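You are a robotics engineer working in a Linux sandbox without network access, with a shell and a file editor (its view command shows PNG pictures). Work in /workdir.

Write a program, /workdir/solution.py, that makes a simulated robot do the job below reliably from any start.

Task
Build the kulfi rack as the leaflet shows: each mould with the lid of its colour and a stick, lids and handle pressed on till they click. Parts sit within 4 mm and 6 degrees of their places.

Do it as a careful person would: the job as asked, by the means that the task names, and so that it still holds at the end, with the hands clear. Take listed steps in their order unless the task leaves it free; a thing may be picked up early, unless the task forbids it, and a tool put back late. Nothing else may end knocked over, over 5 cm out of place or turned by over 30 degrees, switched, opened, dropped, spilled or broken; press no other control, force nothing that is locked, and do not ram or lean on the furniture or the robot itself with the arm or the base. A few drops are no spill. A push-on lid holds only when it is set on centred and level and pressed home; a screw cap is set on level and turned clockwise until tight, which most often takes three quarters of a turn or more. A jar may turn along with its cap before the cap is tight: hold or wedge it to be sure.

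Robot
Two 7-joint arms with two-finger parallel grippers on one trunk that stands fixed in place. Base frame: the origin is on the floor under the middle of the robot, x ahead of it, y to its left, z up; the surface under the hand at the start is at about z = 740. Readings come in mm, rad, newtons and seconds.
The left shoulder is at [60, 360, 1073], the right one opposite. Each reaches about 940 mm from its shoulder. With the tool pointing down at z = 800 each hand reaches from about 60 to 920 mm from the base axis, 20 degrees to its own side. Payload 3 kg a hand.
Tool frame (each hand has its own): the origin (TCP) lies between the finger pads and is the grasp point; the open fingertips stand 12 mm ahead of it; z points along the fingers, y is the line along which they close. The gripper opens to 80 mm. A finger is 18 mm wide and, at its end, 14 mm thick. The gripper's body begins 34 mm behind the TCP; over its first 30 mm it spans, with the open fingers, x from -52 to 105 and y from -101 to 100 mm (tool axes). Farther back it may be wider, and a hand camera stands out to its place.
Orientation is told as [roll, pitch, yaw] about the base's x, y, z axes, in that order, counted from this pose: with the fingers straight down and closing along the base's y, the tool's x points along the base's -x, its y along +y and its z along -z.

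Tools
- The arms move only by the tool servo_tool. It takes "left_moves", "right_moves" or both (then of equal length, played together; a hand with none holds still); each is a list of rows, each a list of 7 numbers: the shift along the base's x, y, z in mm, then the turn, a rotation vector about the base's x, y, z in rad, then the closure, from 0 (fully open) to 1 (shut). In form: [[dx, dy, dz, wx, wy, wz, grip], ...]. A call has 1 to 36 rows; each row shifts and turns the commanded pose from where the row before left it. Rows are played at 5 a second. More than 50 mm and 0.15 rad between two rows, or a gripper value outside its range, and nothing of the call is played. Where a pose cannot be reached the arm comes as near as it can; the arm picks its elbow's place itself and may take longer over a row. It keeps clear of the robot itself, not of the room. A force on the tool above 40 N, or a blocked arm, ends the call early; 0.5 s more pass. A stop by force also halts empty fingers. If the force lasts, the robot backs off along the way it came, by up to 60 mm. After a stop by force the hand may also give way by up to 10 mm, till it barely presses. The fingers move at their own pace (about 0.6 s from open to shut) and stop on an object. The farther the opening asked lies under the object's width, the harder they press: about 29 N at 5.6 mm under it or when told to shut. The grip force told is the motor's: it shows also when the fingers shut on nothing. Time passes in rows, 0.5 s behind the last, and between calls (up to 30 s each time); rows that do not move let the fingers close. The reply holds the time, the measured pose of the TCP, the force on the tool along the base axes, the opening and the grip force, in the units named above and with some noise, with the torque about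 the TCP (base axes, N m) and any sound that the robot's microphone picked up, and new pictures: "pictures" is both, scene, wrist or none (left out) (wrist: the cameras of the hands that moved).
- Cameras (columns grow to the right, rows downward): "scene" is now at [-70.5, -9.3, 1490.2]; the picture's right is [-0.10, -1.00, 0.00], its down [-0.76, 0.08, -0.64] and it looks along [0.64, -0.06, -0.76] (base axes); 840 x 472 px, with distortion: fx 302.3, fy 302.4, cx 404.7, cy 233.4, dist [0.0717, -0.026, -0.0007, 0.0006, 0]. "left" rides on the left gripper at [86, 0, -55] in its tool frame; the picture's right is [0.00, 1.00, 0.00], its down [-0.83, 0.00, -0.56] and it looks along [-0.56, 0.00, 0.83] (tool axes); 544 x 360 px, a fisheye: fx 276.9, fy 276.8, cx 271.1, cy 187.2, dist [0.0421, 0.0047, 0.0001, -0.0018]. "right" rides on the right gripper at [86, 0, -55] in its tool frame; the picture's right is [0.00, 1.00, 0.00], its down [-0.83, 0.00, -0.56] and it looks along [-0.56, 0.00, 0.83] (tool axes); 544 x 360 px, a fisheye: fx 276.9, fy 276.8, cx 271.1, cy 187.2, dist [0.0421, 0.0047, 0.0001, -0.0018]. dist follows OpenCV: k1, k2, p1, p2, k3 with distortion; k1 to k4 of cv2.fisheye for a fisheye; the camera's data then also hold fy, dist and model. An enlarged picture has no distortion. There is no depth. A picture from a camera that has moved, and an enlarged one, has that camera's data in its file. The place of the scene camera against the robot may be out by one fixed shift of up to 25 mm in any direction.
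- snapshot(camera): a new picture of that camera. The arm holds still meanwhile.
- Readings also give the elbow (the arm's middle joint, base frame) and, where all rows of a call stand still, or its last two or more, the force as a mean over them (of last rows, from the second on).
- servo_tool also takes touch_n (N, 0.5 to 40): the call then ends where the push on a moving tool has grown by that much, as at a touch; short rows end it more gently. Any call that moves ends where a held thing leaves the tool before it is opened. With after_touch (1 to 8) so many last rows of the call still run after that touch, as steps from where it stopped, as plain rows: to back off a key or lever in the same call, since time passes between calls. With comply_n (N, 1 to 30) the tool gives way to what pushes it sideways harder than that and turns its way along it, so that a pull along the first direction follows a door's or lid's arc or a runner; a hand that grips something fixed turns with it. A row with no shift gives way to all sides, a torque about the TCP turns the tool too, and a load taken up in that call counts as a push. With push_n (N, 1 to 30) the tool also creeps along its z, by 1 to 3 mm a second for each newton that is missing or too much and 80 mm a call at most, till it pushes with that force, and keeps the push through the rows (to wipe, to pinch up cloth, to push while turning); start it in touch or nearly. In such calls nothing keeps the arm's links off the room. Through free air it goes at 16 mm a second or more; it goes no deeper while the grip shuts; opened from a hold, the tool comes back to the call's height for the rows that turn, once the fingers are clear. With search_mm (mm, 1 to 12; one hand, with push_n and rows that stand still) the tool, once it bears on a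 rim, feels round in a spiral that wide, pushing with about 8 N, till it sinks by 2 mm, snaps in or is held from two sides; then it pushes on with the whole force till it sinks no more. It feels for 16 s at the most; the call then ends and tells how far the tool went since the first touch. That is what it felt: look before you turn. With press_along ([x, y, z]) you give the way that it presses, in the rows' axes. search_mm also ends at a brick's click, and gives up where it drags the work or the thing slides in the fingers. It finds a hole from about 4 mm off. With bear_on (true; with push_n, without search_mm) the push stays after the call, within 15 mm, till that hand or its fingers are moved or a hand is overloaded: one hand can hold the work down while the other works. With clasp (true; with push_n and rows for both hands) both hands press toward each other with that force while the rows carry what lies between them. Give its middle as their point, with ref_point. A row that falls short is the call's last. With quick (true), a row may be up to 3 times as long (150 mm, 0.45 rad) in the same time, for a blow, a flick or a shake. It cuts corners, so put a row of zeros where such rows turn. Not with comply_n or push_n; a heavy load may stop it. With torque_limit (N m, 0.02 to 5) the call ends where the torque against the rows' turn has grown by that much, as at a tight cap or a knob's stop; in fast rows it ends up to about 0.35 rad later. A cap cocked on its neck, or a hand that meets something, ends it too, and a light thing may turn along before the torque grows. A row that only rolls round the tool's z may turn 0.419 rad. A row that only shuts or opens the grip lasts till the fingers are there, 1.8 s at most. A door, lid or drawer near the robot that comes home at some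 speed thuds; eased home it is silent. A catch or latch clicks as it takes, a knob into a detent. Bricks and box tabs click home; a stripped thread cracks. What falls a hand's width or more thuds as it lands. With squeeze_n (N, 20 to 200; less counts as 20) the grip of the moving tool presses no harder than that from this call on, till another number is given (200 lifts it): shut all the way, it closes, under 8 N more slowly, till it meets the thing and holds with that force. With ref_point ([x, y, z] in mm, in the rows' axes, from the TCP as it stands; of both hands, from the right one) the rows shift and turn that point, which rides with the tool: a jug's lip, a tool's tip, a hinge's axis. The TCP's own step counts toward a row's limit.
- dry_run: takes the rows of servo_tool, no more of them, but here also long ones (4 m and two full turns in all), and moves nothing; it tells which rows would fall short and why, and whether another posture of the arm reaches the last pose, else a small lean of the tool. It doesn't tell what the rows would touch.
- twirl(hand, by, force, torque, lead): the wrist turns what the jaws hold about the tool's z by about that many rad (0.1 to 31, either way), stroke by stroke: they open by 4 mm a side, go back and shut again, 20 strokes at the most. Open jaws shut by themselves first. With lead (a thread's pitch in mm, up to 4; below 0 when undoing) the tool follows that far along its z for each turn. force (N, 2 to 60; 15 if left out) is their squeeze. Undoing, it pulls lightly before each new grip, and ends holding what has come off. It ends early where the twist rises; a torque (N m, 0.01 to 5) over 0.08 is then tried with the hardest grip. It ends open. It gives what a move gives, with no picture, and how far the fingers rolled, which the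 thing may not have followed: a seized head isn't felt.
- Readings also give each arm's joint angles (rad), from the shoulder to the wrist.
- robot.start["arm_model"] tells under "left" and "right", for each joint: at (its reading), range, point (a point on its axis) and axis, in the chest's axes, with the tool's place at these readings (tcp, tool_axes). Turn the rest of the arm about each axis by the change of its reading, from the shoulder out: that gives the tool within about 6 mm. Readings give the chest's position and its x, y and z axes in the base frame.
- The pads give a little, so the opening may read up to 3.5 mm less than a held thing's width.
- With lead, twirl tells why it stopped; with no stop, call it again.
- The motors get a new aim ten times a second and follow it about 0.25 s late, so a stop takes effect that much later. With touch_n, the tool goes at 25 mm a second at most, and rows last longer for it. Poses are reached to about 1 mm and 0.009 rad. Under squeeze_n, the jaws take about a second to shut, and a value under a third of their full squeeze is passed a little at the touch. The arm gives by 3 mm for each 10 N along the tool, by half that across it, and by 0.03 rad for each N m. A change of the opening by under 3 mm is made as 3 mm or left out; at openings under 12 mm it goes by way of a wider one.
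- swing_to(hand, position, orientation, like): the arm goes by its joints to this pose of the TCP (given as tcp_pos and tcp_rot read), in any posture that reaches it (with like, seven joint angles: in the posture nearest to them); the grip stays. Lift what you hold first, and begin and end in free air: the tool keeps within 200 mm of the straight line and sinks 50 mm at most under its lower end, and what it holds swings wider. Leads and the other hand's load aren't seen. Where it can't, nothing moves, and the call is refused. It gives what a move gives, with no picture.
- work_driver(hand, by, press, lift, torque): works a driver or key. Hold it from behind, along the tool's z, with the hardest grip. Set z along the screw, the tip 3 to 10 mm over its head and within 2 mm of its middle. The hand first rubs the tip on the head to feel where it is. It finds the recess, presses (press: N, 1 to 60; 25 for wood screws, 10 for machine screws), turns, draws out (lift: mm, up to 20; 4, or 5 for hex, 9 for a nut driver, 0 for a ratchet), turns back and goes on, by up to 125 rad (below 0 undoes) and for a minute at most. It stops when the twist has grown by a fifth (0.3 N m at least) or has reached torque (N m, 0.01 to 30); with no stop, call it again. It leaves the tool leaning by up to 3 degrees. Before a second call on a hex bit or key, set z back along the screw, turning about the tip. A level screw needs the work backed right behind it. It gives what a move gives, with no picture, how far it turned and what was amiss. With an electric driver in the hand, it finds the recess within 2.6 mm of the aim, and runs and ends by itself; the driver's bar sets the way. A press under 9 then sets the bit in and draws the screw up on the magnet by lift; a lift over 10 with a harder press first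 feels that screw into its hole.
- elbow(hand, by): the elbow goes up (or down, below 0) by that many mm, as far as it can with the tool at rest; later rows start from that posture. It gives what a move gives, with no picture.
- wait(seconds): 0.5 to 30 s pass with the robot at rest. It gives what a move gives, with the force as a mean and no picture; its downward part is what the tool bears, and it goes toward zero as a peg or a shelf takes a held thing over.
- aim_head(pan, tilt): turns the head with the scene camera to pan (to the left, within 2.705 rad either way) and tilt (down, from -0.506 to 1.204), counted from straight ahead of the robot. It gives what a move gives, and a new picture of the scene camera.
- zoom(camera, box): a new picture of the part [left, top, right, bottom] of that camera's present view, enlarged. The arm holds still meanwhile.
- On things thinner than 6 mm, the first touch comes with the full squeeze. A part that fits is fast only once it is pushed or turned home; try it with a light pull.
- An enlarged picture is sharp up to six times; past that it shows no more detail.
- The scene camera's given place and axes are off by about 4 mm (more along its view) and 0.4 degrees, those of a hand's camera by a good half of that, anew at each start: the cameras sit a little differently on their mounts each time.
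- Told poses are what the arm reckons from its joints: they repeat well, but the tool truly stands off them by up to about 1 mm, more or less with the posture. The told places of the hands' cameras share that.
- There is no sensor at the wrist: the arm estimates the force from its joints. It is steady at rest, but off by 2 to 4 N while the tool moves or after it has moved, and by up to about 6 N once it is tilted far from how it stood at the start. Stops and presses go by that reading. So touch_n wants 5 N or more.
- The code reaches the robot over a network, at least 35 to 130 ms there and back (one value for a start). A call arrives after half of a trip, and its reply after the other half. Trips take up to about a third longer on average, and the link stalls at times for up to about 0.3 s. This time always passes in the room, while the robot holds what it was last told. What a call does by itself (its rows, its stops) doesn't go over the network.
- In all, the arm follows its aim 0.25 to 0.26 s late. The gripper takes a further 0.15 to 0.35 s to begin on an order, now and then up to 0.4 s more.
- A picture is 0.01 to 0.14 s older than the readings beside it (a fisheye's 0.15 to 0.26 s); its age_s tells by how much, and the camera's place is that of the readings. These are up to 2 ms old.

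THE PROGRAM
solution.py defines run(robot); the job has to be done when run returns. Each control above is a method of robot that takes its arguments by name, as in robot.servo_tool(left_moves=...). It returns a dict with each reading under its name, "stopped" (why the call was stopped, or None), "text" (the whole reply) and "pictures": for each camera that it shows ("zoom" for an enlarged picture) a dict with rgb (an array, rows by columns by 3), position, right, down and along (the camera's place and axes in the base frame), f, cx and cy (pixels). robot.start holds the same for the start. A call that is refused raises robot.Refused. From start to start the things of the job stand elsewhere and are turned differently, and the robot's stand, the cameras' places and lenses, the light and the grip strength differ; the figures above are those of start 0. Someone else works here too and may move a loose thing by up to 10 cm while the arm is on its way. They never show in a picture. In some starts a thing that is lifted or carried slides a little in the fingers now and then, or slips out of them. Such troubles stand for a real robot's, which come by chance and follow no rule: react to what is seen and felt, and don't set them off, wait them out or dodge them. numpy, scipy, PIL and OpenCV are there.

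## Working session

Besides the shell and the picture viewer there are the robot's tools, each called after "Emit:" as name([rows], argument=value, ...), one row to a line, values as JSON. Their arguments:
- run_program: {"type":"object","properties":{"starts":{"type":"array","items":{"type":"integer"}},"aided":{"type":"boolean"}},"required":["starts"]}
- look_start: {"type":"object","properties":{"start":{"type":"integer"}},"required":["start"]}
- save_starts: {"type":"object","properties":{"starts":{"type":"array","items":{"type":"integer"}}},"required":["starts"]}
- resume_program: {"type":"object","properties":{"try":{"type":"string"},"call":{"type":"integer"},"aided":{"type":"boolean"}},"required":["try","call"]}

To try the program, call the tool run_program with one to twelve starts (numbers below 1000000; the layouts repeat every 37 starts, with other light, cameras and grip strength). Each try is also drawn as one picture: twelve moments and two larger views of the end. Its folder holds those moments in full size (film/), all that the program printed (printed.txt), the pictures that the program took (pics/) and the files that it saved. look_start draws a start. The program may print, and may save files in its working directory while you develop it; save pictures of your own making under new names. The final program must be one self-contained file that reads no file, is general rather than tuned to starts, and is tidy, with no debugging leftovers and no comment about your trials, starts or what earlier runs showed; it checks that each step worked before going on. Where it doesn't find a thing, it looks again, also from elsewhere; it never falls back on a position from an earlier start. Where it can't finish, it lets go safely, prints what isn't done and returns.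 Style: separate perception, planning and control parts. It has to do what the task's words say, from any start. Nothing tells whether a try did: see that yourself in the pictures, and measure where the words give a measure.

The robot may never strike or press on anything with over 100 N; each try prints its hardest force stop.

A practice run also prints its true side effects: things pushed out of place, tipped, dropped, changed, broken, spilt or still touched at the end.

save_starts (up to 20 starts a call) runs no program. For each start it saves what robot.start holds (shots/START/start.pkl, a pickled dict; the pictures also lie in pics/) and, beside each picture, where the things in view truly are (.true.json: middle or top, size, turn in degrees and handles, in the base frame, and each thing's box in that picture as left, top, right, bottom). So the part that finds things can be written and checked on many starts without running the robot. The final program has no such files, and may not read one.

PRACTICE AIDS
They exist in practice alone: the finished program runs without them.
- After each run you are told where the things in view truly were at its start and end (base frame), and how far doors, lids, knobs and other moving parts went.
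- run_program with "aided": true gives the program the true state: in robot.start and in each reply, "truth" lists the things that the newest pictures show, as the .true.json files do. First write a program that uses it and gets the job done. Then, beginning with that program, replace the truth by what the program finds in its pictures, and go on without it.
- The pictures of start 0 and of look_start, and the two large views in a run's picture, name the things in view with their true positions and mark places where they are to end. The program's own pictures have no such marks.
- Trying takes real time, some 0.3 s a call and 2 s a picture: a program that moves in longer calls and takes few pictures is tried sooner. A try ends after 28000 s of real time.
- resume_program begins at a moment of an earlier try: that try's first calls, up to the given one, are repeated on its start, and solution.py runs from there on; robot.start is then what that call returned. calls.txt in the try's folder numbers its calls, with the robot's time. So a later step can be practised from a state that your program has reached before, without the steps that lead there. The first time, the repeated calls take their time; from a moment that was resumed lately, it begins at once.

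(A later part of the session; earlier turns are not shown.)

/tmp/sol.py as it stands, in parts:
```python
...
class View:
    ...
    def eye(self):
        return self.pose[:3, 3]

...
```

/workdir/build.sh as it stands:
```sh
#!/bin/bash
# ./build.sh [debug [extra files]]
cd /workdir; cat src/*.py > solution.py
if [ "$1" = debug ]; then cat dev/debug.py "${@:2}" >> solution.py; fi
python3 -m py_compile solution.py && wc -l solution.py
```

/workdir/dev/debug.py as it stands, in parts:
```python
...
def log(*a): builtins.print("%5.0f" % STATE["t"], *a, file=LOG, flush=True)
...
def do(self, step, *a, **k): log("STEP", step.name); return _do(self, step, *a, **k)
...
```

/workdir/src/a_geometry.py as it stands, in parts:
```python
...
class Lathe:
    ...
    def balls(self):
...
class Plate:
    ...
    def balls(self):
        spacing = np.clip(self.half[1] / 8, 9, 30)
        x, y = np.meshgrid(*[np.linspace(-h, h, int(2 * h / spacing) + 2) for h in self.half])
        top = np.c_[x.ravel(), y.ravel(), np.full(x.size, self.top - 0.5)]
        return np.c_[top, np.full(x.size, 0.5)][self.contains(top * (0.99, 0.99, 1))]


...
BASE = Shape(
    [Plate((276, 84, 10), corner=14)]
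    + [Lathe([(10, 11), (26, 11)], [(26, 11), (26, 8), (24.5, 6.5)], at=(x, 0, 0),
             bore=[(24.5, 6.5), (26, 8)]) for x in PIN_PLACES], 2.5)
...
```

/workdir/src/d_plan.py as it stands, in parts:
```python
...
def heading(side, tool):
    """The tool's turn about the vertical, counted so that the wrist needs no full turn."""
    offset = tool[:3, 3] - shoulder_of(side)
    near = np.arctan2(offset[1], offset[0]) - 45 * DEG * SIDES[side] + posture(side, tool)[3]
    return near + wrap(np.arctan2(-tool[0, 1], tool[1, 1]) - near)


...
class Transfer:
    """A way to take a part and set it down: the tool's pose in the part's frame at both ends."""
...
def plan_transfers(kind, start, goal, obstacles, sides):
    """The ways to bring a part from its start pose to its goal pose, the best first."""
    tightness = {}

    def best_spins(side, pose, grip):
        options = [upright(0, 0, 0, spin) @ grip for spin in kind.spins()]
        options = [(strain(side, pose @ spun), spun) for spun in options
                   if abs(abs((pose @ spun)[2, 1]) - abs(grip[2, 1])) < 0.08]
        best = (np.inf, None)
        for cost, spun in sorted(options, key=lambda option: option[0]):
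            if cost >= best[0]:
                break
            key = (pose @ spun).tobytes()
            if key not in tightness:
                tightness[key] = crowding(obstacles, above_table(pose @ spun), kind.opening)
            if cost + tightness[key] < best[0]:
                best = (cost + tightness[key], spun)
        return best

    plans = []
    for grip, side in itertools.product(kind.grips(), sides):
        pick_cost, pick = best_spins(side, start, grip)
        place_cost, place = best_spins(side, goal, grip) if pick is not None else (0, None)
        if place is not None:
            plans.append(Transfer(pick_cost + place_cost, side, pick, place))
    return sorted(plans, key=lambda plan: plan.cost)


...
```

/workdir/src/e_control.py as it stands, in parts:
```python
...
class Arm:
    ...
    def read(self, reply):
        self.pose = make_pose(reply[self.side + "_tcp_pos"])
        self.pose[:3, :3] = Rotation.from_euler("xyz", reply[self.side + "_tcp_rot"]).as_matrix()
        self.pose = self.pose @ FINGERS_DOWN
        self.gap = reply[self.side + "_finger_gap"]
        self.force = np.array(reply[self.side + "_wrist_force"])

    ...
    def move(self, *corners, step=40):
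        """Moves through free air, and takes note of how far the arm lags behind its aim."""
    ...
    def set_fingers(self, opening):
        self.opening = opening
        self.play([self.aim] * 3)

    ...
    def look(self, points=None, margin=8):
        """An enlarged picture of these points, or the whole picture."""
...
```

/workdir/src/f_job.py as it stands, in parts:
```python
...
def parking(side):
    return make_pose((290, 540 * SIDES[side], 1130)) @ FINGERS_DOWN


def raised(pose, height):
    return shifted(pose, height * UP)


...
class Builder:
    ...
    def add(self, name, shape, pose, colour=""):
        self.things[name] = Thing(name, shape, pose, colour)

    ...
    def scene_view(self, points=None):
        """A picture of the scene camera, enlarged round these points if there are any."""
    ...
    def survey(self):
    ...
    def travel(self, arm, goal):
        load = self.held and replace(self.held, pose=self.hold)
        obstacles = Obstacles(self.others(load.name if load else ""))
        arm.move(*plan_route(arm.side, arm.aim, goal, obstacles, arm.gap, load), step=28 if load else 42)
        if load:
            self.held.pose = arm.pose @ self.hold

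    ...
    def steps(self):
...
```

Emit:
run_program(starts=[5], aided=true)

```text
start 5: the program ran to its end; ended at 214 s after 85 calls; force stops 0; side effects: none; picture: runs/016_start5/film.png
truly, at the start (base frame, mm): kulfi rack base middle [590.0, 39.0, 753.0], turned -101.0 degrees; rack post middle [610.0, -167.0, 782.0], turned -90.0 degrees; rack post middle [610.0, -239.0, 782.0], turned -90.0 degrees; holed deck middle [420.0, 25.0, 762.0], turned -100.0 degrees; orange kulfi mould middle [545.0, 275.0, 782.0], turned -52.0 degrees; bamboo stick middle [650.0, -149.0, 810.0], turned -90.0 degrees; green kulfi mould middle [651.0, 323.0, 782.0], turned 30.0 degrees; bamboo stick middle [650.0, -185.0, 810.0], turned -90.0 degrees; pink kulfi mould middle [444.0, 277.0, 782.0], turned 163.0 degrees; bamboo stick middle [650.0, -221.0, 810.0], turned -90.0 degrees; purple kulfi mould middle [568.0, 365.0, 782.0], turned 117.0 degrees; bamboo stick middle [650.0, -257.0, 810.0], turned -90.0 degrees; orange mould lid middle [403.0, -259.0, 749.0], turned -142.0 degrees; green mould lid middle [425.0, -186.0, 749.0], turned -95.0 degrees; pink mould lid middle [509.0, -259.0, 749.0], turned 146.0 degrees; purple mould lid middle [534.0, -182.0, 749.0], turned 18.0 degrees
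truly, at the end (base frame, mm): kulfi rack base middle [590.0, 39.0, 753.0], turned -101.0 degrees; rack post middle [612.0, 159.0, 784.0], turned -106.0 degrees; rack post middle [567.0, -81.0, 784.0], turned -9.0 degrees; holed deck middle [589.0, 39.0, 800.0], turned 79.0 degrees; orange kulfi mould middle [484.0, 224.0, 758.0], turned -50.0 degrees; bamboo stick middle [649.0, -150.0, 810.0], turned -89.0 degrees; green kulfi mould middle [651.0, 323.0, 782.0], turned 30.0 degrees; bamboo stick middle [650.0, -186.0, 810.0], turned -89.0 degrees; pink kulfi mould middle [444.0, 277.0, 782.0], turned 163.0 degrees; bamboo stick middle [651.0, -222.0, 810.0], turned -89.0 degrees; purple kulfi mould middle [568.0, 365.0, 782.0], turned 117.0 degrees; bamboo stick middle [652.0, -258.0, 810.0], turned -89.0 degrees; orange mould lid middle [403.0, -259.0, 749.0], turned -142.0 degrees; green mould lid middle [425.0, -186.0, 749.0], turned -95.0 degrees; pink mould lid middle [509.0, -259.0, 749.0], turned 146.0 degrees; purple mould lid middle [534.0, -182.0, 749.0], turned 18.0 degrees
  195 ** check deck 0.79 [0.4 0.1 0.2] 0.1
  214 ** Not done: the left arm was stopped: stopped in row 3 (left hand): the held thing left the tool; the commanded pose is now the measured one
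```

```bash
cd /workdir; cut -c1-230 runs/016_start5/log.txt | tail -n +14
```

```text
   35 STEP post 1
   35  plans ['l-28:7', 'l-21:7', 'r-28:7', 'r-21:8']
   62    #17 r 24  [ 289.4 -539.2 1129.5] [-0.1 -0.1  0. ] F [-1.   3.   0.3] gap 80.1
   66    #18 l 20  [389.4  63.6 985.6] [  0.    0.1 -52.9] F [ 0.5 -0.4  0.7] gap 80.1
   66  fit5 deck q0.86 d [ 1.7 -3.9 -3.8] lean 0.3 dyaw -0.2 ERR [ 1.3 -4.6 -3.3] tilt 0
   70    #20 l 14  [439.2  70.5 960.6] [   0.    -0.1 -113.3] F [ 1.2 -0.9  0.8] gap 80.1
   70  fit6 deck q0.87 d [-2.5 -2.8 -4. ] lean 0.3 dyaw -0.1 ERR [-3.  -3.5 -3.5] tilt 0
   74    #22 l 14  [469.1  30.3 975. ] [   0.2   -0.2 -173. ] F [0.  0.3 1.4] gap 80.1
   74  fit7 deck q0.76 d [-3.9  0.7 -3.8] lean 0.1 dyaw -0.1 ERR [-4.3  0.  -3.3] tilt 0
   82    #24 l 36  [370.8  18.5 965. ] [ 0.  -0.2  5.6] F [ 2.2 -0.4  0.6] gap 80.1
   84    #25 l 3  [369.8  18.4 965. ] [ 0.  -0.2  7. ] F [2.2 0.3 0.2] gap 80.1
   84  fit8 deck q0.90 d [ 4.3 -0.7 -4.1] lean 0.2 dyaw -0.2 ERR [ 3.9 -1.3 -3.6] tilt 0
   84 ** left camera calibrated to 0.2 mm
   88    #27 l 14  [ 610.4 -167.3  844.7] [ -0.1 -27.8 -15.1] F [-1.6 -1.4  0. ] gap 36.6
   88  fit9 post 1 q0.59 d [ 1.  -0.7 -0. ] lean 0.0 dyaw 0.0 ERR [ 1.  -0.5  1.9] tilt 0
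   89    #29 l 2  [ 611.2 -167.6  838.8] [ -0.1 -27.8 -15.1] F [-2.4 -2.2  0.2] gap 36.6
   91    #30 l 10 {'touch_n': 10} [ 611.8 -167.7  790. ] [ -0.1 -27.8 -15.1] F [ 0.1 -1.4  1.2] gap 36.6
   92    #31 l 2  [ 611.7 -167.6  789.7] [ -0.1 -27.8 -15.1] F [ 0.  -1.4  1.2] gap 36.6
   94    #32 l 3  [ 610.8 -167.9  789.7] [ -0.1 -28.2 -15. ] F [ 0.3 -1.1  1.6] gap 17.9
   96    #33 l 8  [ 611.2 -167.7  837.8] [  0.  -28.1 -15.1] F [ 0.9 -1.9 -1. ] gap 17.9
  102    #34 l 26  [612.2 158.9 835.2] [  0.2 -28.1 -30.1] F [-1.4  0.1 -0.2] gap 17.9
  102  fit10 post 1 q0.74 d [ 0.7 -0.5 -1.7] lean 1.1 dyaw -0.0 ERR [ 2.  -1.6 -0.3] tilt 0
  102  fit11 base q0.67 d [-0.4  0.1 -0. ] lean 0.1 dyaw -0.4 ERR [-0.4 -0.2 -0.2] tilt 0
  104    #36 l 3  [611.4 159.3 813. ] [ -0.3 -29.2 -29.9] F [-0.9 -0.2 -1.5] gap 17.9
  107    #37 l 13 {'touch_n': 9} [612.7 158.3 791.8] [ -0.2 -29.4 -29.9] F [-0.6  0.2  1.8] gap 17.9 stopped in row 13 (left hand): the force on the tool changed by as much as was asked; the commanded pose now lies on the row's li
  107 ** height 0.3074241310777097
  108    #38 l 2  [612.6 158.4 791.9] [ -0.1 -29.5 -29.9] F [ 1.9 -0.3  1.6] gap 17.9
  109    #39 l 3  [611.6 158.6 792. ] [ -0.4 -29.1 -29.8] F [-0.3  0.4  2.1] gap 35.9
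  111    #40 l 7  [611.3 158.8 846.6] [ -0.4 -29.1 -29.8] F [ 0.  -0.4  0.3] gap 35.9
  111  fit12 post 1 q0.86 d [-1.1  0.6 -0.4] lean 0.4 dyaw -0.0 ERR [ 0.7 -0.7 -0.4] tilt 0
  111 ** check post 1 0.86 [ 0.2 -0.4 -0.4] 0.4
  111 STEP post 2
  111  plans ['r-21:5', 'r+49:8', 'r-28:8', 'r+42:9']
  118    #42 l 23  [ 289.5  540.2 1130.2] [0.3 0.2 0. ] F [-1.6 -1.3  0.1] gap 35.9
  123    #43 r 21  [ 609.3 -238.6  844.1] [  0.1 -21.1  22.4] F [-0.7  2.5  2. ] gap 36.4
  123  fit13 post 2 q0.55 d [ 1.4 -0.7 -0. ] lean 0.0 dyaw -0.0 ERR [ 1.5 -0.5  1.9] tilt 0
  124    #45 r 2  [ 611.2 -240.   839.4] [  0.1 -21.1  22.4] F [-1.7  3.   1.9] gap 36.4
  126    #46 r 10 {'touch_n': 10} [ 611.2 -239.1  790.2] [  0.1 -21.1  22.4] F [0.  3.5 2.8] gap 36.4
  128    #47 r 2  [ 611.1 -239.2  789.9] [  0.1 -21.1  22.4] F [-0.3  3.5  2.8] gap 36.4
  129    #48 r 3  [ 611.5 -239.5  790.1] [ -0.2 -21.   22.5] F [-1.3  2.4  2. ] gap 17.9
  131    #49 r 8  [ 611.7 -239.6  838. ] [ -0.2 -21.   22.5] F [0.  2.6 0.5] gap 17.9
  139    #50 r 33  [566.  -81.4 834.9] [ -0.3 -21.  105.1] F [0.5 2.4 3. ] gap 17.9
  139  fit14 post 2 q0.74 d [ 0.   0.7 -1.3] lean 0.7 dyaw 0.0 ERR [0.  1.3 0.5] tilt 0
  139  fit15 base q0.62 d [-0.6  0.5 -0. ] lean 0.1 dyaw 0.3 ERR [-1.   0.3 -0.2] tilt 0
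  140    #52 r 3  [566.5 -81.8 813.3] [ -0.2 -20.5 105. ] F [-1.1  1.2  0.3] gap 17.9
  141    #53 r 2  [566.5 -81.7 813.4] [ -0.2 -20.5 105. ] F [-1.   1.2  0.2] gap 17.9
  144    #54 r 13 {'touch_n': 9} [566.7 -80.2 791.5] [ -0.2 -20.6 105.1] F [-0.9  2.6  2.8] gap 17.9 stopped in row 13 (right hand): the force on the tool changed by as much as was asked; the commanded pose now lies on the row's l
  144 ** height 0.05574010405177887
  145    #55 r 2  [566.7 -80.3 791.5] [ -0.2 -20.7 105.1] F [-0.5  4.4  2.9] gap 17.9
  147    #56 r 3  [566.6 -81.2 791.5] [ -0.1 -20.2 105.1] F [-1.2  2.1  2.7] gap 35.9
  149    #57 r 7  [566.4 -81.1 846.2] [ -0.1 -20.2 105.1] F [-0.1  0.4  1.3] gap 35.9
  149  fit16 post 2 q0.82 d [-0.4 -1.  -0.5] lean 0.3 dyaw 0.0 ERR [-0.6  0.5 -0.5] tilt 0
  149 ** check post 2 0.82 [-0.3  0.3 -0.5] 0.3
  149 STEP deck
  149  plans ['l-21:9', 'r-21:11', 'l-28:16']
  154    #59 r 24  [ 290.  -541.2 1129.5] [-0.1  0.3 -0.1] F [-0.4  2.7  0.8] gap 35.9
  160    #60 l 24  [420.   24.  876.8] [  0.  -20.7  -9.7] F [ 0.3 -1.   0.1] gap 29.9
  160  fit17 deck q0.86 d [0.1 0.3 0.5] lean 0.1 dyaw -0.0 ERR [-0.1 -0.3  1. ] tilt 0
  163    #62 l 9  [420.3  24.7 787.1] [  0.2 -20.9 -10.1] F [-0.3  0.1  1.5] gap 29.9
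  164    #63 l 5 {'touch_n': 10} [419.9  24.4 764.6] [  0.2 -20.9 -10.1] F [ 0.4 -0.3  1. ] gap 29.9
  165    #64 l 2  [419.8  24.4 764.8] [  0.2 -20.9 -10.1] F [ 0.5 -0.3  1. ] gap 29.9
  167    #65 l 3  [419.8  24.4 764.7] [  0.2 -20.9 -10.1] F [ 0.4 -0.5  1.2] gap 14.3
  170    #66 l 8  [419.6  24.6 812.8] [  0.2 -20.9 -10.1] F [-0.6 -0.9  0. ] gap 14.3
  177    #67 l 36  [516.1  33.2 892.2] [   0.2  -21.2 -112.9] F [-2.   1.1  0. ] gap 14.3
  184    #68 l 30  [589.6  39.7 851.5] [  0.2 -20.9 168.8] F [0.8 0.5 1.9] gap 14.3
  184  fit18 deck q0.66 d [-0.5  0.  -0.2] lean 0.2 dyaw -0.0 ERR [-1.  -0.3  0.5] tilt 0
  184  fit19 post 1 q0.68 d [-2.   1.5 -0.1] lean 0.0 dyaw 0.0 ERR [-0.2  0.1 -0.1] tilt 0
  184  fit20 post 2 q0.81 d [-1.2 -2.8 -0. ] lean 0.0 dyaw 0.0 ERR [-1.5 -1.2 -0. ] tilt 0
  186    #71 l 3  [589.2  38.1 826. ] [  0.1 -21.  169.3] F [1.6 1.  2. ] gap 14.3
  189    #72 l 14 {'touch_n': 9} [589.8  38.  802.9] [  0.2 -21.  169.3] F [0.2 0.2 2.2] gap 14.3 stopped in row 14 (left hand): the force on the tool changed by as much as was asked; the commanded pose now lies on the row's line,
  189 ** height 0.43607735574448725
  190    #73 l 2  [589.8  38.  802.9] [  0.2 -21.  169.3] F [0.3 0.2 2.3] gap 14.3
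  192    #74 l 3  [589.7  38.5 803. ] [  0.2 -21.  169. ] F [-0.7  0.   1.8] gap 30.3
  195    #75 l 13  [589.1  38.5 914.9] [  0.2 -21.  169. ] F [0.4 0.5 1.1] gap 30.3
  195  fit21 deck q0.79 d [-0.2  0.6  0.2] lean 0.1 dyaw -0.2 ERR [ 0.  -0.4  0.7] tilt 0
  195 ** check deck 0.79 [0.4 0.1 0.2] 0.1
  195 STEP orange mould
  195  plans ['l+0:2', 'l+7:2', 'l-7:2', 'l-14:2']
  203    #77 l 31  [540.2 274.2 874.2] [  0.   -0.4 -52.1] F [-0.6 -0.5 -0.5] gap 62.2
  203  fit22 orange mould q0.44 d [4.  1.8 0. ] lean 0.1 dyaw 0.0 ERR [-0.2  0.4  1.5] tilt 0
  205    #79 l 4  [544.5 274.9 846.1] [ -0.1   0.3 -52.2] F [ 2.5 -0.1  0.1] gap 62.2
  207    #80 l 7 {'touch_n': 10} [543.8 275.7 815.4] [ -0.1   0.1 -52.1] F [ 0.8 -0.1  1.4] gap 62.2
  208    #81 l 2  [543.7 275.5 815.5] [ -0.1   0.1 -52.1] F [0.8 0.  1.4] gap 62.2
  209    #82 l 2  [544.8 275.5 815.2] [ -0.1   0.1 -52.1] F [0.8 0.4 1. ] gap 62.2
  210    #83 l 3  [544.7 275.5 815.2] [ -0.1   0.1 -52.1] F [0.5 0.5 1.2] gap 41.1
  213    #84 l 8  [545.  275.8 863.1] [ -0.1   0.1 -52.1] F [-0.8  0.3 -3.2] gap 41.1
  214    #85 l 19  [544.4 275.4 901.6] [ -0.1   0.  -52.1] F [-0.9  0.2 -0.3] gap 0.0 stopped in row 3 (left hand): the held thing left the tool; the commanded pose is now the measured one
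  214 ** Not done: the left arm was stopped: stopped in row 3 (left hand): the held thing left the tool; the commanded pose is now the measured one
```

View /workdir/runs/016_start5/film.png

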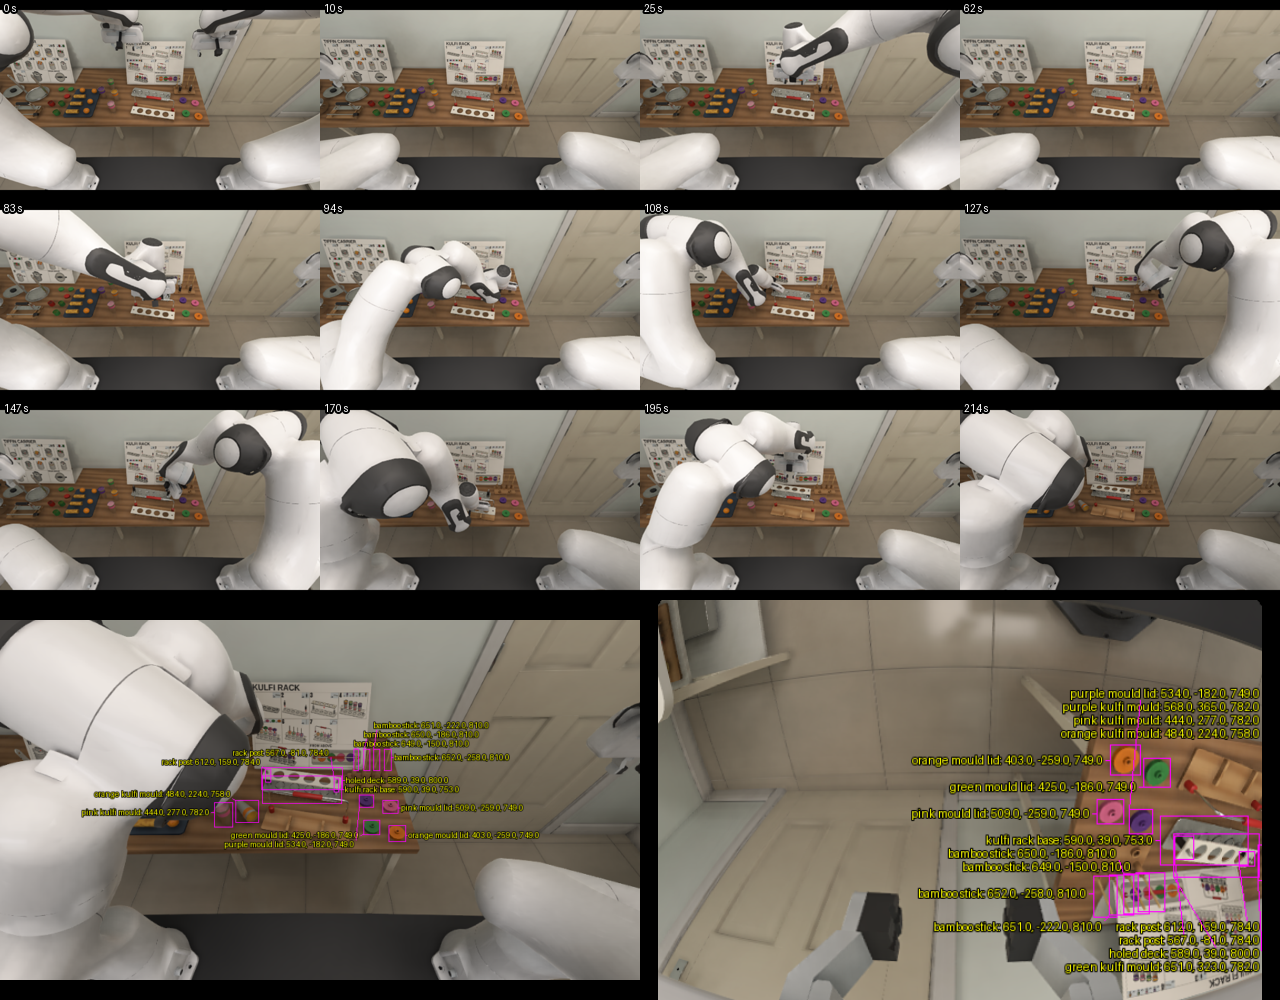

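```bash
cd /workdir; cat > dev/x_skip.py <<'E'
def build(self):
    self.survey(); bad = set()
    for step in self.steps():
        if bad & set(step.bearers): bad.add(step.name); continue
        try: self.do(step)
        except Setback as why:
            bad.add(step.name); log("** FAIL", step.name, why); self.held = None
            for arm in self.arms.values():
                if np.linalg.norm((arm.pose - parking(arm.side))[:3, 3]) > 20:
                    arm.look(); arm.set_fingers(60); arm.move(raised(arm.aim, 60)); v = arm.look()
                    log("truth", [(t["name"], t["centre"], t["tilt"]) for t in v.picture["_truth"] if t["tilt"] > 5])
    for arm in self.arms.values(): self.travel(arm, parking(arm.side))
    self.scene_view(); self.scene_view(self.things["base"].balls()[:, :3] @ np.eye(3) + np.array([[0, 0, 0], [0, 0, 190]])[np.arange(len(BASE.balls)) % 2])
    log("** failed:", sorted(bad))
Builder.build = build
E
python3 - <<'E'
p='src/d_plan.py'; s=open(p).read()
s=s.replace("""            plans.append(Transfer(pick_cost + place_cost, side, pick, place))""","""            turn = abs(heading(side, goal @ place) - heading(side, start @ pick))
            plans.append(Transfer(pick_cost + place_cost + turn, side, pick, place))""")
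open(p,'w').write(s)
E
./build.sh debug dev/x_skip.py
```

```text
1414 solution.py
```

Emit:
run_program(starts=[0,2,3,4], aided=true)

```text
start 0: the program ran to its end; ended at 739 s after 310 calls; force stops 0; side effects: none; picture: runs/017_start0/film.png
truly, at the start (base frame, mm): kulfi rack base middle [643.0, -99.0, 753.0], turned -135.0 degrees; rack post middle [553.0, -315.0, 782.0], turned -142.0 degrees; rack post middle [497.0, -360.0, 782.0], turned -142.0 degrees; holed deck middle [517.0, 25.0, 762.0], turned -135.0 degrees; orange kulfi mould middle [815.0, 12.0, 782.0], turned 180.0 degrees; bamboo stick middle [592.0, -336.0, 810.0], turned -142.0 degrees; green kulfi mould middle [726.0, 112.0, 782.0], turned -127.0 degrees; bamboo stick middle [564.0, -358.0, 810.0], turned -142.0 degrees; pink kulfi mould middle [823.0, 127.0, 782.0], turned -154.0 degrees; bamboo stick middle [536.0, -380.0, 810.0], turned -142.0 degrees; purple kulfi mould middle [753.0, 233.0, 782.0], turned 120.0 degrees; bamboo stick middle [507.0, -403.0, 810.0], turned -142.0 degrees; orange mould lid middle [361.0, -203.0, 749.0], turned -171.0 degrees; green mould lid middle [385.0, -112.0, 749.0], turned -136.0 degrees; pink mould lid middle [447.0, -296.0, 749.0], turned 147.0 degrees; purple mould lid middle [484.0, -215.0, 749.0], turned -67.0 degrees
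truly, at the end (base frame, mm): kulfi rack base middle [643.0, -99.0, 753.0], turned -135.0 degrees; rack post middle [730.0, -13.0, 784.0], turned -48.0 degrees; rack post middle [557.0, -185.0, 784.0], turned -80.0 degrees; holed deck middle [643.0, -100.0, 800.0], turned 45.0 degrees; orange kulfi mould middle [700.0, -43.0, 792.0], turned 179.0 degrees; bamboo stick middle [700.0, -43.0, 818.0], turned -105.0 degrees; green kulfi mould middle [662.0, -81.0, 792.0], turned -162.0 degrees; bamboo stick middle [663.0, -81.0, 817.0], turned -121.0 degrees; pink kulfi mould middle [624.0, -119.0, 792.0], turned -115.0 degrees; bamboo stick middle [623.0, -119.0, 817.0], turned -132.0 degrees; purple kulfi mould middle [587.0, -157.0, 792.0], turned 50.0 degrees; bamboo stick middle [587.0, -158.0, 817.0], turned -113.0 degrees; orange mould lid middle [700.0, -43.0, 837.0], turned 81.0 degrees; green mould lid middle [662.0, -81.0, 837.0], turned -136.0 degrees; pink mould lid middle [624.0, -119.0, 837.0], turned 130.0 degrees; purple mould lid middle [587.0, -157.0, 837.0], turned -60.0 degrees
  728 ** FAIL handle the handle does not go in
  738 ** failed: ['handle']

start 2: the program ran to its end; ended at 610 s after 277 calls; force stops 0; side effects: none; picture: runs/017_start2/film.png
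truly, at the start (base frame, mm): kulfi rack base middle [702.0, 68.0, 753.0], turned -136.0 degrees; rack post middle [638.0, -142.0, 782.0], turned -148.0 degrees; rack post middle [577.0, -181.0, 782.0], turned -148.0 degrees; holed deck middle [586.0, 162.0, 762.0], turned -135.0 degrees; orange kulfi mould middle [816.0, 249.0, 782.0], turned -162.0 degrees; bamboo stick middle [675.0, -166.0, 810.0], turned -148.0 degrees; green kulfi mould middle [867.0, 310.0, 782.0], turned -9.0 degrees; bamboo stick middle [644.0, -186.0, 810.0], turned -148.0 degrees; pink kulfi mould middle [754.0, 315.0, 782.0], turned 54.0 degrees; bamboo stick middle [614.0, -205.0, 810.0], turned -148.0 degrees; purple kulfi mould middle [872.0, 203.0, 782.0], turned 14.0 degrees; bamboo stick middle [583.0, -224.0, 810.0], turned -148.0 degrees; orange mould lid middle [412.0, -72.0, 749.0], turned 168.0 degrees; green mould lid middle [487.0, -15.0, 749.0], turned -89.0 degrees; pink mould lid middle [485.0, -136.0, 749.0], turned -103.0 degrees; purple mould lid middle [555.0, -74.0, 749.0], turned -134.0 degrees
truly, at the end (base frame, mm): kulfi rack base middle [703.0, 68.0, 753.0], turned -136.0 degrees; rack post middle [791.0, 152.0, 784.0], turned -73.0 degrees; rack post middle [614.0, -16.0, 784.0], turned -43.0 degrees; holed deck middle [702.0, 68.0, 800.0], turned 44.0 degrees; orange kulfi mould middle [760.0, 124.0, 792.0], turned -163.0 degrees; bamboo stick middle [760.0, 124.0, 817.0], turned -166.0 degrees; green kulfi mould middle [721.0, 87.0, 792.0], turned 61.0 degrees; bamboo stick middle [721.0, 86.0, 817.0], turned -143.0 degrees; pink kulfi mould middle [682.0, 49.0, 792.0], turned 18.0 degrees; bamboo stick middle [681.0, 48.0, 818.0], turned -137.0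 degrees; purple kulfi mould middle [853.0, 155.0, 758.0], turned -178.0 degrees; bamboo stick middle [583.0, -224.0, 810.0], turned -148.0 degrees; orange mould lid middle [760.0, 124.0, 837.0], turned 154.0 degrees; green mould lid middle [721.0, 86.0, 838.0], turned -41.0 degrees; pink mould lid middle [682.0, 49.0, 837.0], turned -95.0 degrees; purple mould lid middle [555.0, -74.0, 749.0], turned -134.0 degrees
  602 ** check handle 0.69 [ 0.4 -0.5  0.9] 0.3
  610 ** failed: ['purple lid', 'purple mould', 'stick 4']

start 3: the program ran to its end; ended at 619 s after 287 calls; force stops 0; side effects: none; picture: runs/017_start3/film.png
truly, at the start (base frame, mm): kulfi rack base middle [640.0, -87.0, 753.0], turned -129.0 degrees; rack post middle [471.0, -239.0, 782.0], turned -104.0 degrees; rack post middle [454.0, -309.0, 782.0], turned -104.0 degrees; holed deck middle [535.0, 9.0, 762.0], turned -135.0 degrees; orange kulfi mould middle [705.0, 120.0, 782.0], turned -86.0 degrees; bamboo stick middle [514.0, -231.0, 810.0], turned -104.0 degrees; green kulfi mould middle [783.0, 153.0, 782.0], turned -23.0 degrees; bamboo stick middle [506.0, -266.0, 810.0], turned -104.0 degrees; pink kulfi mould middle [813.0, 69.0, 782.0], turned 132.0 degrees; bamboo stick middle [497.0, -301.0, 810.0], turned -104.0 degrees; purple kulfi mould middle [675.0, 187.0, 782.0], turned 128.0 degrees; bamboo stick middle [488.0, -336.0, 810.0], turned -104.0 degrees; orange mould lid middle [302.0, -194.0, 749.0], turned -6.0 degrees; green mould lid middle [382.0, -221.0, 749.0], turned -45.0 degrees; pink mould lid middle [548.0, -390.0, 749.0], turned 71.0 degrees; purple mould lid middle [402.0, -132.0, 749.0], turned 16.0 degrees
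truly, at the end (base frame, mm): kulfi rack base middle [640.0, -87.0, 753.0], turned -129.0 degrees; rack post middle [717.0, 7.0, 784.0], turned 22.0 degrees; rack post middle [563.0, -182.0, 784.0], turned 52.0 degrees; holed deck middle [640.0, -88.0, 800.0], turned 50.0 degrees; orange kulfi mould middle [692.0, -26.0, 792.0], turned -58.0 degrees; bamboo stick middle [515.0, -231.0, 810.0], turned -104.0 degrees; green kulfi mould middle [656.0, -66.0, 792.0], turned -39.0 degrees; bamboo stick middle [656.0, -67.0, 817.0], turned -99.0 degrees; pink kulfi mould middle [622.0, -108.0, 792.0], turned -147.0 degrees; bamboo stick middle [622.0, -109.0, 818.0], turned -82.0 degrees; purple kulfi mould middle [588.0, -150.0, 792.0], turned 98.0 degrees; bamboo stick middle [588.0, -151.0, 817.0], turned -89.0 degrees; orange mould lid middle [302.0, -194.0, 749.0], turned -6.0 degrees; green mould lid middle [656.0, -66.0, 837.0], turned -36.0 degrees; pink mould lid middle [622.0, -108.0, 837.0], turned 72.0 degrees; purple mould lid middle [588.0, -150.0, 837.0], turned 7.0 degrees
  612 ** check handle 0.58 [ 1.5  0.8 -0. ] 0.3
  618 ** failed: ['orange lid', 'stick 1']

start 4: the program ran to its end; ended at 195 s after 85 calls; force stops 0; side effects: none; picture: runs/017_start4/film.png
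truly, at the start (base frame, mm): kulfi rack base middle [692.0, -147.0, 753.0], turned -129.0 degrees; rack post middle [517.0, -279.0, 782.0], turned -129.0 degrees; rack post middle [471.0, -335.0, 782.0], turned -129.0 degrees; holed deck middle [557.0, -46.0, 762.0], turned -123.0 degrees; orange kulfi mould middle [717.0, 85.0, 782.0], turned 68.0 degrees; bamboo stick middle [559.0, -291.0, 810.0], turned -129.0 degrees; green kulfi mould middle [740.0, 238.0, 782.0], turned -166.0 degrees; bamboo stick middle [536.0, -319.0, 810.0], turned -129.0 degrees; pink kulfi mould middle [801.0, 192.0, 782.0], turned -15.0 degrees; bamboo stick middle [514.0, -347.0, 810.0], turned -129.0 degrees; purple kulfi mould middle [890.0, 79.0, 782.0], turned -150.0 degrees; bamboo stick middle [491.0, -374.0, 810.0], turned -129.0 degrees; orange mould lid middle [747.0, -359.0, 749.0], turned -79.0 degrees; green mould lid middle [595.0, -424.0, 749.0], turned 162.0 degrees; pink mould lid middle [374.0, -311.0, 749.0], turned -49.0 degrees; purple mould lid middle [446.0, -196.0, 749.0], turned 52.0 degrees
truly, at the end (base frame, mm): kulfi rack base middle [692.0, -147.0, 753.0], turned -129.0 degrees; rack post middle [769.0, -53.0, 784.0], turned -38.0 degrees; rack post middle [615.0, -242.0, 784.0], turned 37.0 degrees; holed deck middle [557.0, -46.0, 762.0], turned -123.0 degrees; orange kulfi mould middle [717.0, 85.0, 782.0], turned 68.0 degrees; bamboo stick middle [559.0, -291.0, 810.0], turned -129.0 degrees; green kulfi mould middle [740.0, 238.0, 782.0], turned -166.0 degrees; bamboo stick middle [536.0, -319.0, 810.0], turned -129.0 degrees; pink kulfi mould middle [801.0, 192.0, 782.0], turned -15.0 degrees; bamboo stick middle [513.0, -347.0, 810.0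], turned -129.0 degrees; purple kulfi mould middle [890.0, 79.0, 782.0], turned -150.0 degrees; bamboo stick middle [491.0, -374.0, 810.0], turned -129.0 degrees; orange mould lid middle [747.0, -359.0, 749.0], turned -79.0 degrees; green mould lid middle [595.0, -424.0, 749.0], turned 162.0 degrees; pink mould lid middle [374.0, -311.0, 749.0], turned -49.0 degrees; purple mould lid middle [446.0, -196.0, 749.0], turned 52.0 degrees
  188 ** check handle 0.64 [-0.3  0.1  0.4] 0.2
  194 ** failed: ['deck', 'green lid', 'green mould', 'orange lid', 'orange mould', 'pink lid', 'pink mould', 'purple lid', 'purple mould', 'stick 1',
```

```bash
cd /workdir; for s in 0 2 3 4; do echo == $s; grep -B4 -A4 "FAIL" runs/017_start$s/log.txt | cut -c1-260; done; echo; grep -A40 "STEP handle" runs/017_start2/log.txt | cut -c1-220
```

```text
== 0
  711    #301 r 12 {'touch_n': 9} [ 643.4 -100.5  909.1] [-24.5 -13.6  50.4] F [-1.1 -0.6  0.6] gap 15.4 stopped in row 12 (right hand): the force on the tool changed by as much as was asked; the commanded pose now lies on the row's line, as far along as the t
  711 ** height 4.056958514141343
  728    #302 r 3 {'push_n': 12, 'search_mm': 4, 'press_along': [0, 0, -1]} [643.8 -99.5 908.8] [-24.4 -13.6  50.8] F [-2.1 -2.   3.6] gap 15.4 the right tool went since the first touch: [0.1, 0.6, -0.1]
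  728 ** height after search 3.7569585141412745
  728 ** FAIL handle the handle does not go in
  731    #304 r 3  [643.4 -99.6 909. ] [-24.5 -13.8  50.8] F [-0.7  1.  -0.9] gap 59.7
  732    #305 r 4  [642.9 -98.5 966.4] [-24.4 -13.2  50.8] F [-0.6  1.1 -0.9] gap 59.7
  732 truth []
  733    #307 l 2  [ 289.6  539.7 1130.6] [-0.2  0.   0.3] F [0.  0.3 0.2] gap 61.8
== 2
  326    #137 l 2  [871.1 202.9 819.4] [ -0.1  27.9 176.7] F [-2.9 -1.2  1.9] gap 61.6 stops so far: 1
  327    #138 l 3  [871.2 202.8 819.2] [ -0.1  27.9 176.7] F [-3.1 -0.9  1.8] gap 41.3 stops so far: 1
  329    #139 l 8  [871.1 203.  866.7] [ -0.1  28.  176.7] F [-2.6 -0.1 -1.5] gap 41.3 stops so far: 1
  331    #140 l 31  [869.3 201.1 947.2] [ -0.1  27.9 177.2] F [-1.7 -0.5  1.1] gap 0.0 heard: thud stops so far: 1 stopped in row 7 (left hand): the held thing left the tool; the commanded pose is now the measured one
  331 ** FAIL purple mould the left arm was stopped: stopped in row 7 (left hand): the held thing left the tool; the commanded pose is now the measured one
  333    #142 l 3  [869.3 201.2 947.2] [ -0.1  27.9 177.2] F [-1.6  0.1  0.9] gap 59.7 stops so far: 1
  334    #143 l 4  [ 869.6  201.6 1007.3] [ -0.1  27.9 177.2] F [-2.   0.2 -0.2] gap 59.7 stops so far: 1
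  334 truth [('purple kulfi mould', [853.0, 155.0, 758.0], 85)]
  334 STEP orange lid
== 3
  367  fit38 orange lid q0.51 d [ 3.3 -1.   0.1] lean 0.0 dyaw 0.0 ERR [1.  0.7 3. ] tilt 0
  368    #149 r 24  [ 297.7 -385.6  991.8] [ 0.1 -5.9 19.4] F [-0.4 -0.4  0.1] gap 64.1 right hand out of reach, approached as far as the arm can: row 3 (row 3: joint 2, 4 at its end (1 is at the shoulder); short by 8.0 mm and 0.017 rad)
  370    #150 r 24  [ 299.  -382.5  988.5] [ 0.3 -5.5 19.9] F [-0.9 -0.6  1.5] gap 64.1 right hand out of reach, approached as far as the arm can: row 3 (row 3: joint 2, 4 at its end (1 is at the shoulder); short by 8.0 mm and 0.017 rad)
  371    #151 r 23  [ 300.6 -378.5  986.1] [ 0.4 -5.5 20.4] F [ 1.1  0.4 -0.5] gap 64.1 right hand out of reach, approached as far as the arm can: row 3 (row 3: joint 2, 4 at its end (1 is at the shoulder); short by 8.0 mm and 0.017 rad)
  371 ** FAIL orange lid the right arm falls short of its goal
  372    #153 r 3  [ 300.6 -378.5  986.1] [ 0.4 -5.5 20.4] F [ 0.8  0.5 -0.4] gap 60.1
  374    #154 r 4  [ 300.8 -379.  1045.6] [ 0.4 -5.6 20.3] F [-0.4 -0.7 -0.6] gap 60.1
  374 truth []
  374 STEP green lid
== 4
  135  fit12 post 2 q0.85 d [ 0.7 -0.6 -0. ] lean 0.6 dyaw 0.0 ERR [-0.9  0.  -0. ] tilt 0
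  135 ** check post 2 0.85 [-0.4 -0.2 -0. ] 0.6
  135 STEP deck
  135  plans []
  135 ** FAIL deck no way to bring the deck to its place
  137    #54 r 3  [ 613.8 -242.   842.9] [  0.1 -21.1 150.2] F [ 0.1  0.8 -1.8] gap 59.8
  139    #55 r 4  [ 613.8 -241.4  903.5] [  0.1 -21.1 150.1] F [-0.4  2.1 -1. ] gap 59.8
  139 truth []
  139 STEP handle

  552 STEP handle
  552  plans ['l+6:1', 'l+13:2', 'l+0:2', 'l+0:2']
  558    #251 r 29  [ 289.9 -540.  1129.3] [0.  0.2 0.1] F [-0.4 -0.1 -0.5] gap 21.9 stops so far: 1
  564    #252 l 26  [791.2 150.7 934.8] [  0.1  -0.1 -46.1] F [-1.4  0.7 -0.1] gap 79.9 stops so far: 1
  564  fit59 post 1 q0.68 d [ 0.3  0.8 -0. ] lean 0.0 dyaw -0.0 ERR [ 0.5  0.3 -0.1] tilt 0
  567    #254 l 11  [614.4 -16.8 934.6] [ -0.2   0.1 -46.4] F [0.1 1.7 0. ] gap 79.9 stops so far: 1
  567  fit60 post 2 q0.95 d [ 1.   0.6 -0. ] lean 0.0 dyaw -0.0 ERR [ 0.7 -0.1 -0. ] tilt 0
  572    #256 l 21  [619.8 127.8 961.7] [  23.9    6.2 -133.1] F [-3.5 -1.4  0.2] gap 35.9 stops so far: 1
  572  fit61 handle q0.66 d [ 0.2  0.5 -0.2] lean 0.2 dyaw 0.8
  575    #258 l 8  [619.5 128.4 880.3] [  24.1    6.5 -132.6] F [-4.1 -0.9  3.6] gap 35.9 stops so far: 1
  577    #259 l 6 {'touch_n': 10} [619.2 128.2 852. ] [  24.2    6.5 -132.6] F [-0.8 -1.4  1.3] gap 35.9 stops so far: 1
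  578    #260 l 2  [619.1 128.1 852.1] [  24.1    6.5 -132.6] F [-0.9 -1.5  1.3] gap 35.9 stops so far: 1
  580    #261 l 3  [619.  128.4 852. ] [  24.1    6.5 -132.3] F [-1.6 -1.6  0.4] gap 15.4 stops so far: 1
  582    #262 l 8  [619.2 128.4 899.7] [  24.1    6.5 -132.3] F [-0.6  0.1 -2.1] gap 15.4 stops so far: 1
  584    #263 l 10  [703.1  67.9 951.4] [  24.1    6.7 -133.3] F [-2.9  0.2 -0.4] gap 15.4 stops so far: 1
  584  fit62 handle q0.42 d [-1.  -0.   0.7] lean 0.4 dyaw -0.2
  586    #265 l 4  [703.6  68.2 926.1] [  24.1    6.7 -133.2] F [-1.8 -1.1  1.9] gap 15.4 stops so far: 1
  590    #266 l 13 {'touch_n': 9} [703.4  67.9 908.5] [  24.4    7.1 -133.2] F [-3.3  0.6  2.7] gap 15.4 stops so far: 1 stopped in row 13 (left hand): the force on the tool changed by as much as was asked; the commanded
  590 ** height 2.5717347551887997
  592    #267 l 9 {'touch_n': 12} [703.3  67.8 908.4] [  24.6    7.2 -133.1] F [-3.7  0.7  2.1] gap 15.4 stops so far: 1 stopped in row 9 (left hand): the force on the tool changed by as much as was asked; the commanded 
  594    #268 l 9 {'touch_n': 8} [703.3  68.  908.4] [  24.7    7.2 -133.1] F [-3.  -0.1  2.4] gap 15.4 stops so far: 1 stopped in row 7 (left hand): the force on the tool changed by as much as was asked; the commanded p
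  596    #269 l 9 {'touch_n': 8} [703.3  67.9 908.4] [  24.6    7.1 -133.1] F [-3.8 -0.4  2. ] gap 15.4 stops so far: 1 stopped in row 7 (left hand): the force on the tool changed by as much as was asked; the commanded p
  596 ** heard 
  597    #270 l 2  [703.4  67.9 908.7] [  24.5    7.  -133.1] F [-3.5 -0.5  2.3] gap 15.4 stops so far: 1
  599    #271 l 3  [703.4  67.8 908.7] [  24.5    7.  -133.1] F [-3.3 -1.1  1.8] gap 36.2 stops so far: 1
  602    #272 l 13  [ 703.9   68.1 1018.5] [  24.5    7.  -133.1] F [-2.6 -0.2  0. ] gap 36.2 stops so far: 1
  602  fit63 handle q0.69 d [ 0.2 -0.1  0.9] lean 0.3 dyaw -0.3
  602 ** check handle 0.69 [ 0.4 -0.5  0.9] 0.3
  609    #274 l 30  [ 289.6  540.2 1129.4] [-0.1  0.  -0.1] F [ 0.5 -1.2 -1.2] gap 36.2 stops so far: 1
  610    #275 r 2  [ 290.  -539.9 1129.3] [0.  0.2 0.1] F [-0.9 -0.6 -0.3] gap 21.9 stops so far: 1
  610 ** failed: ['purple lid', 'purple mould', 'stick 4']
```

```bash
cd /workdir; for s in 0 2 3 4; do echo == $s; grep "\*\* check\|heard\|height" runs/017_start$s/log.txt | grep "\*\*" | sed 's/.*\*\* //' | awk '{ if ($1=="height") printf "h%.1f ", $NF; else if ($1=="heard") printf "%s ", $3; else print }'; done
```

```text
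== 0
h13.3 h-0.6 check post 1 0.83 [ 2.   1.4 -0.6] 0.1
h15.7 h-0.4 check post 2 0.82 [ 1.6  1.4 -0.6] 0.1
h-0.4 check deck 0.78 [ 0.5  0.7 -0.7] 0.2
h3.0 h2.3 check orange mould 0.59 [-1.5  0.1  0.8] 0.2
h1.6 check green mould 0.51 [1.2 1.5 2.3] 1.6
h3.8 h1.9 check pink mould 0.56 [-0.2 -0.8  0.5] 0.8
h1.7 check purple mould 0.48 [ 2.5  1.8 -1.2] 0.6
h6.9 h1.6 snap check orange lid 0.65 [-0.4  2.5  1.3] 0.1
h5.7 h2.4 snap check green lid 0.74 [2.  3.7 1.6] 0.7
h7.2 h3.3 snap check pink lid 0.69 [3.6 1.1 1.8] 0.1
h6.0 h1.6 snap check purple lid 0.7 [4.8 3.3 1.5] 1.0
h0.7 check stick 1 0.78 [ 0.6 -1.8 -0.1] 0.1
h0.9 check stick 2 0.83 [ 0.4 -1.1 -0.2] 0.1
h0.6 check stick 3 0.81 [-0.9 -0.5 -0.2] 0.0
h0.7 check stick 4 0.85 [-0.2 -1.3 -0. ] 0.3
h4.1 h3.8 == 2
h14.0 h2.0 check post 1 0.81 [ 2.8  0.1 -0.3] 0.2
h-0.2 check post 2 0.86 [ 0.7  0.5 -0.4] 0.2
h-0.4 check deck 0.78 [ 0.2 -0.5 -0.5] 0.2
h1.9 check orange mould 0.53 [ 3.4  0.6 -1.2] 0.3
h6.3 h2.0 check green mould 0.58 [ 0.   0.9 -0. ] 1.2
h1.5 check pink mould 0.5 [ 0.2  3.5 -1. ] 0.8
h2.0 snap check orange lid 0.74 [0.6 2.7 1.1] 0.2
h1.9  check green lid 0.77 [-0.3 -0.8  2. ] 0.8
h2.8 snap check pink lid 0.7 [-0.7 -1.1  0.8] 1.1
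h0.4 check stick 1 0.8 [-0.1  0.6 -0.4] 0.0
h-0.2 check stick 2 0.81 [-0.6 -1.6 -0.2] 0.0
h-1.5 check stick 3 0.82 [-0.8 -0.3 -0.2] 0.4
h2.6  check handle 0.69 [ 0.4 -0.5  0.9] 0.3
== 3
h0.7 check post 1 0.85 [-0.2  1.6  0.2] 0.1
h15.6 h0.6 check post 2 0.85 [-2.2  0.1 -0.1] 0.1
h-0.1 check deck 0.76 [ 1.4 -0.4  0.2] 0.2
h0.3 check orange mould 0.64 [0.1 1.3 2.6] 0.4
h4.5 h0.7 check green mould 0.65 [-2.1  3.2  2.7] 0.1
h2.1 check pink mould 0.56 [ 0.2  2.1 -1.3] 0.6
h1.2 check purple mould 0.64 [-0.8  0.5  3.1] 0.4
h2.3 snap check green lid 0.77 [ 0.2 -0.1  1.7] 0.7
h5.4 h1.8 snap check pink lid 0.67 [-0.9 -1.1  1.1] 0.2
h2.2 snap check purple lid 0.74 [-0.4 -0.5  1.4] 1.0
h0.8 check stick 2 0.81 [ 0.3 -0.2 -0.1] 0.0
h1.2 check stick 3 0.82 [ 0.5 -0.7  0. ] 0.3
h2.1 check stick 4 0.85 [ 0.9 -0.6  0. ] 0.3
h2.9  check handle 0.58 [ 1.5  0.8 -0. ] 0.3
== 4
h0.1 check post 1 0.82 [-0.5 -0.2 -0.4] 0.4
h13.0 h-0.1 check post 2 0.85 [-0.4 -0.2 -0. ] 0.6
h3.4 h1.2 snap check handle 0.64 [-0.3  0.1  0.4] 0.2
```

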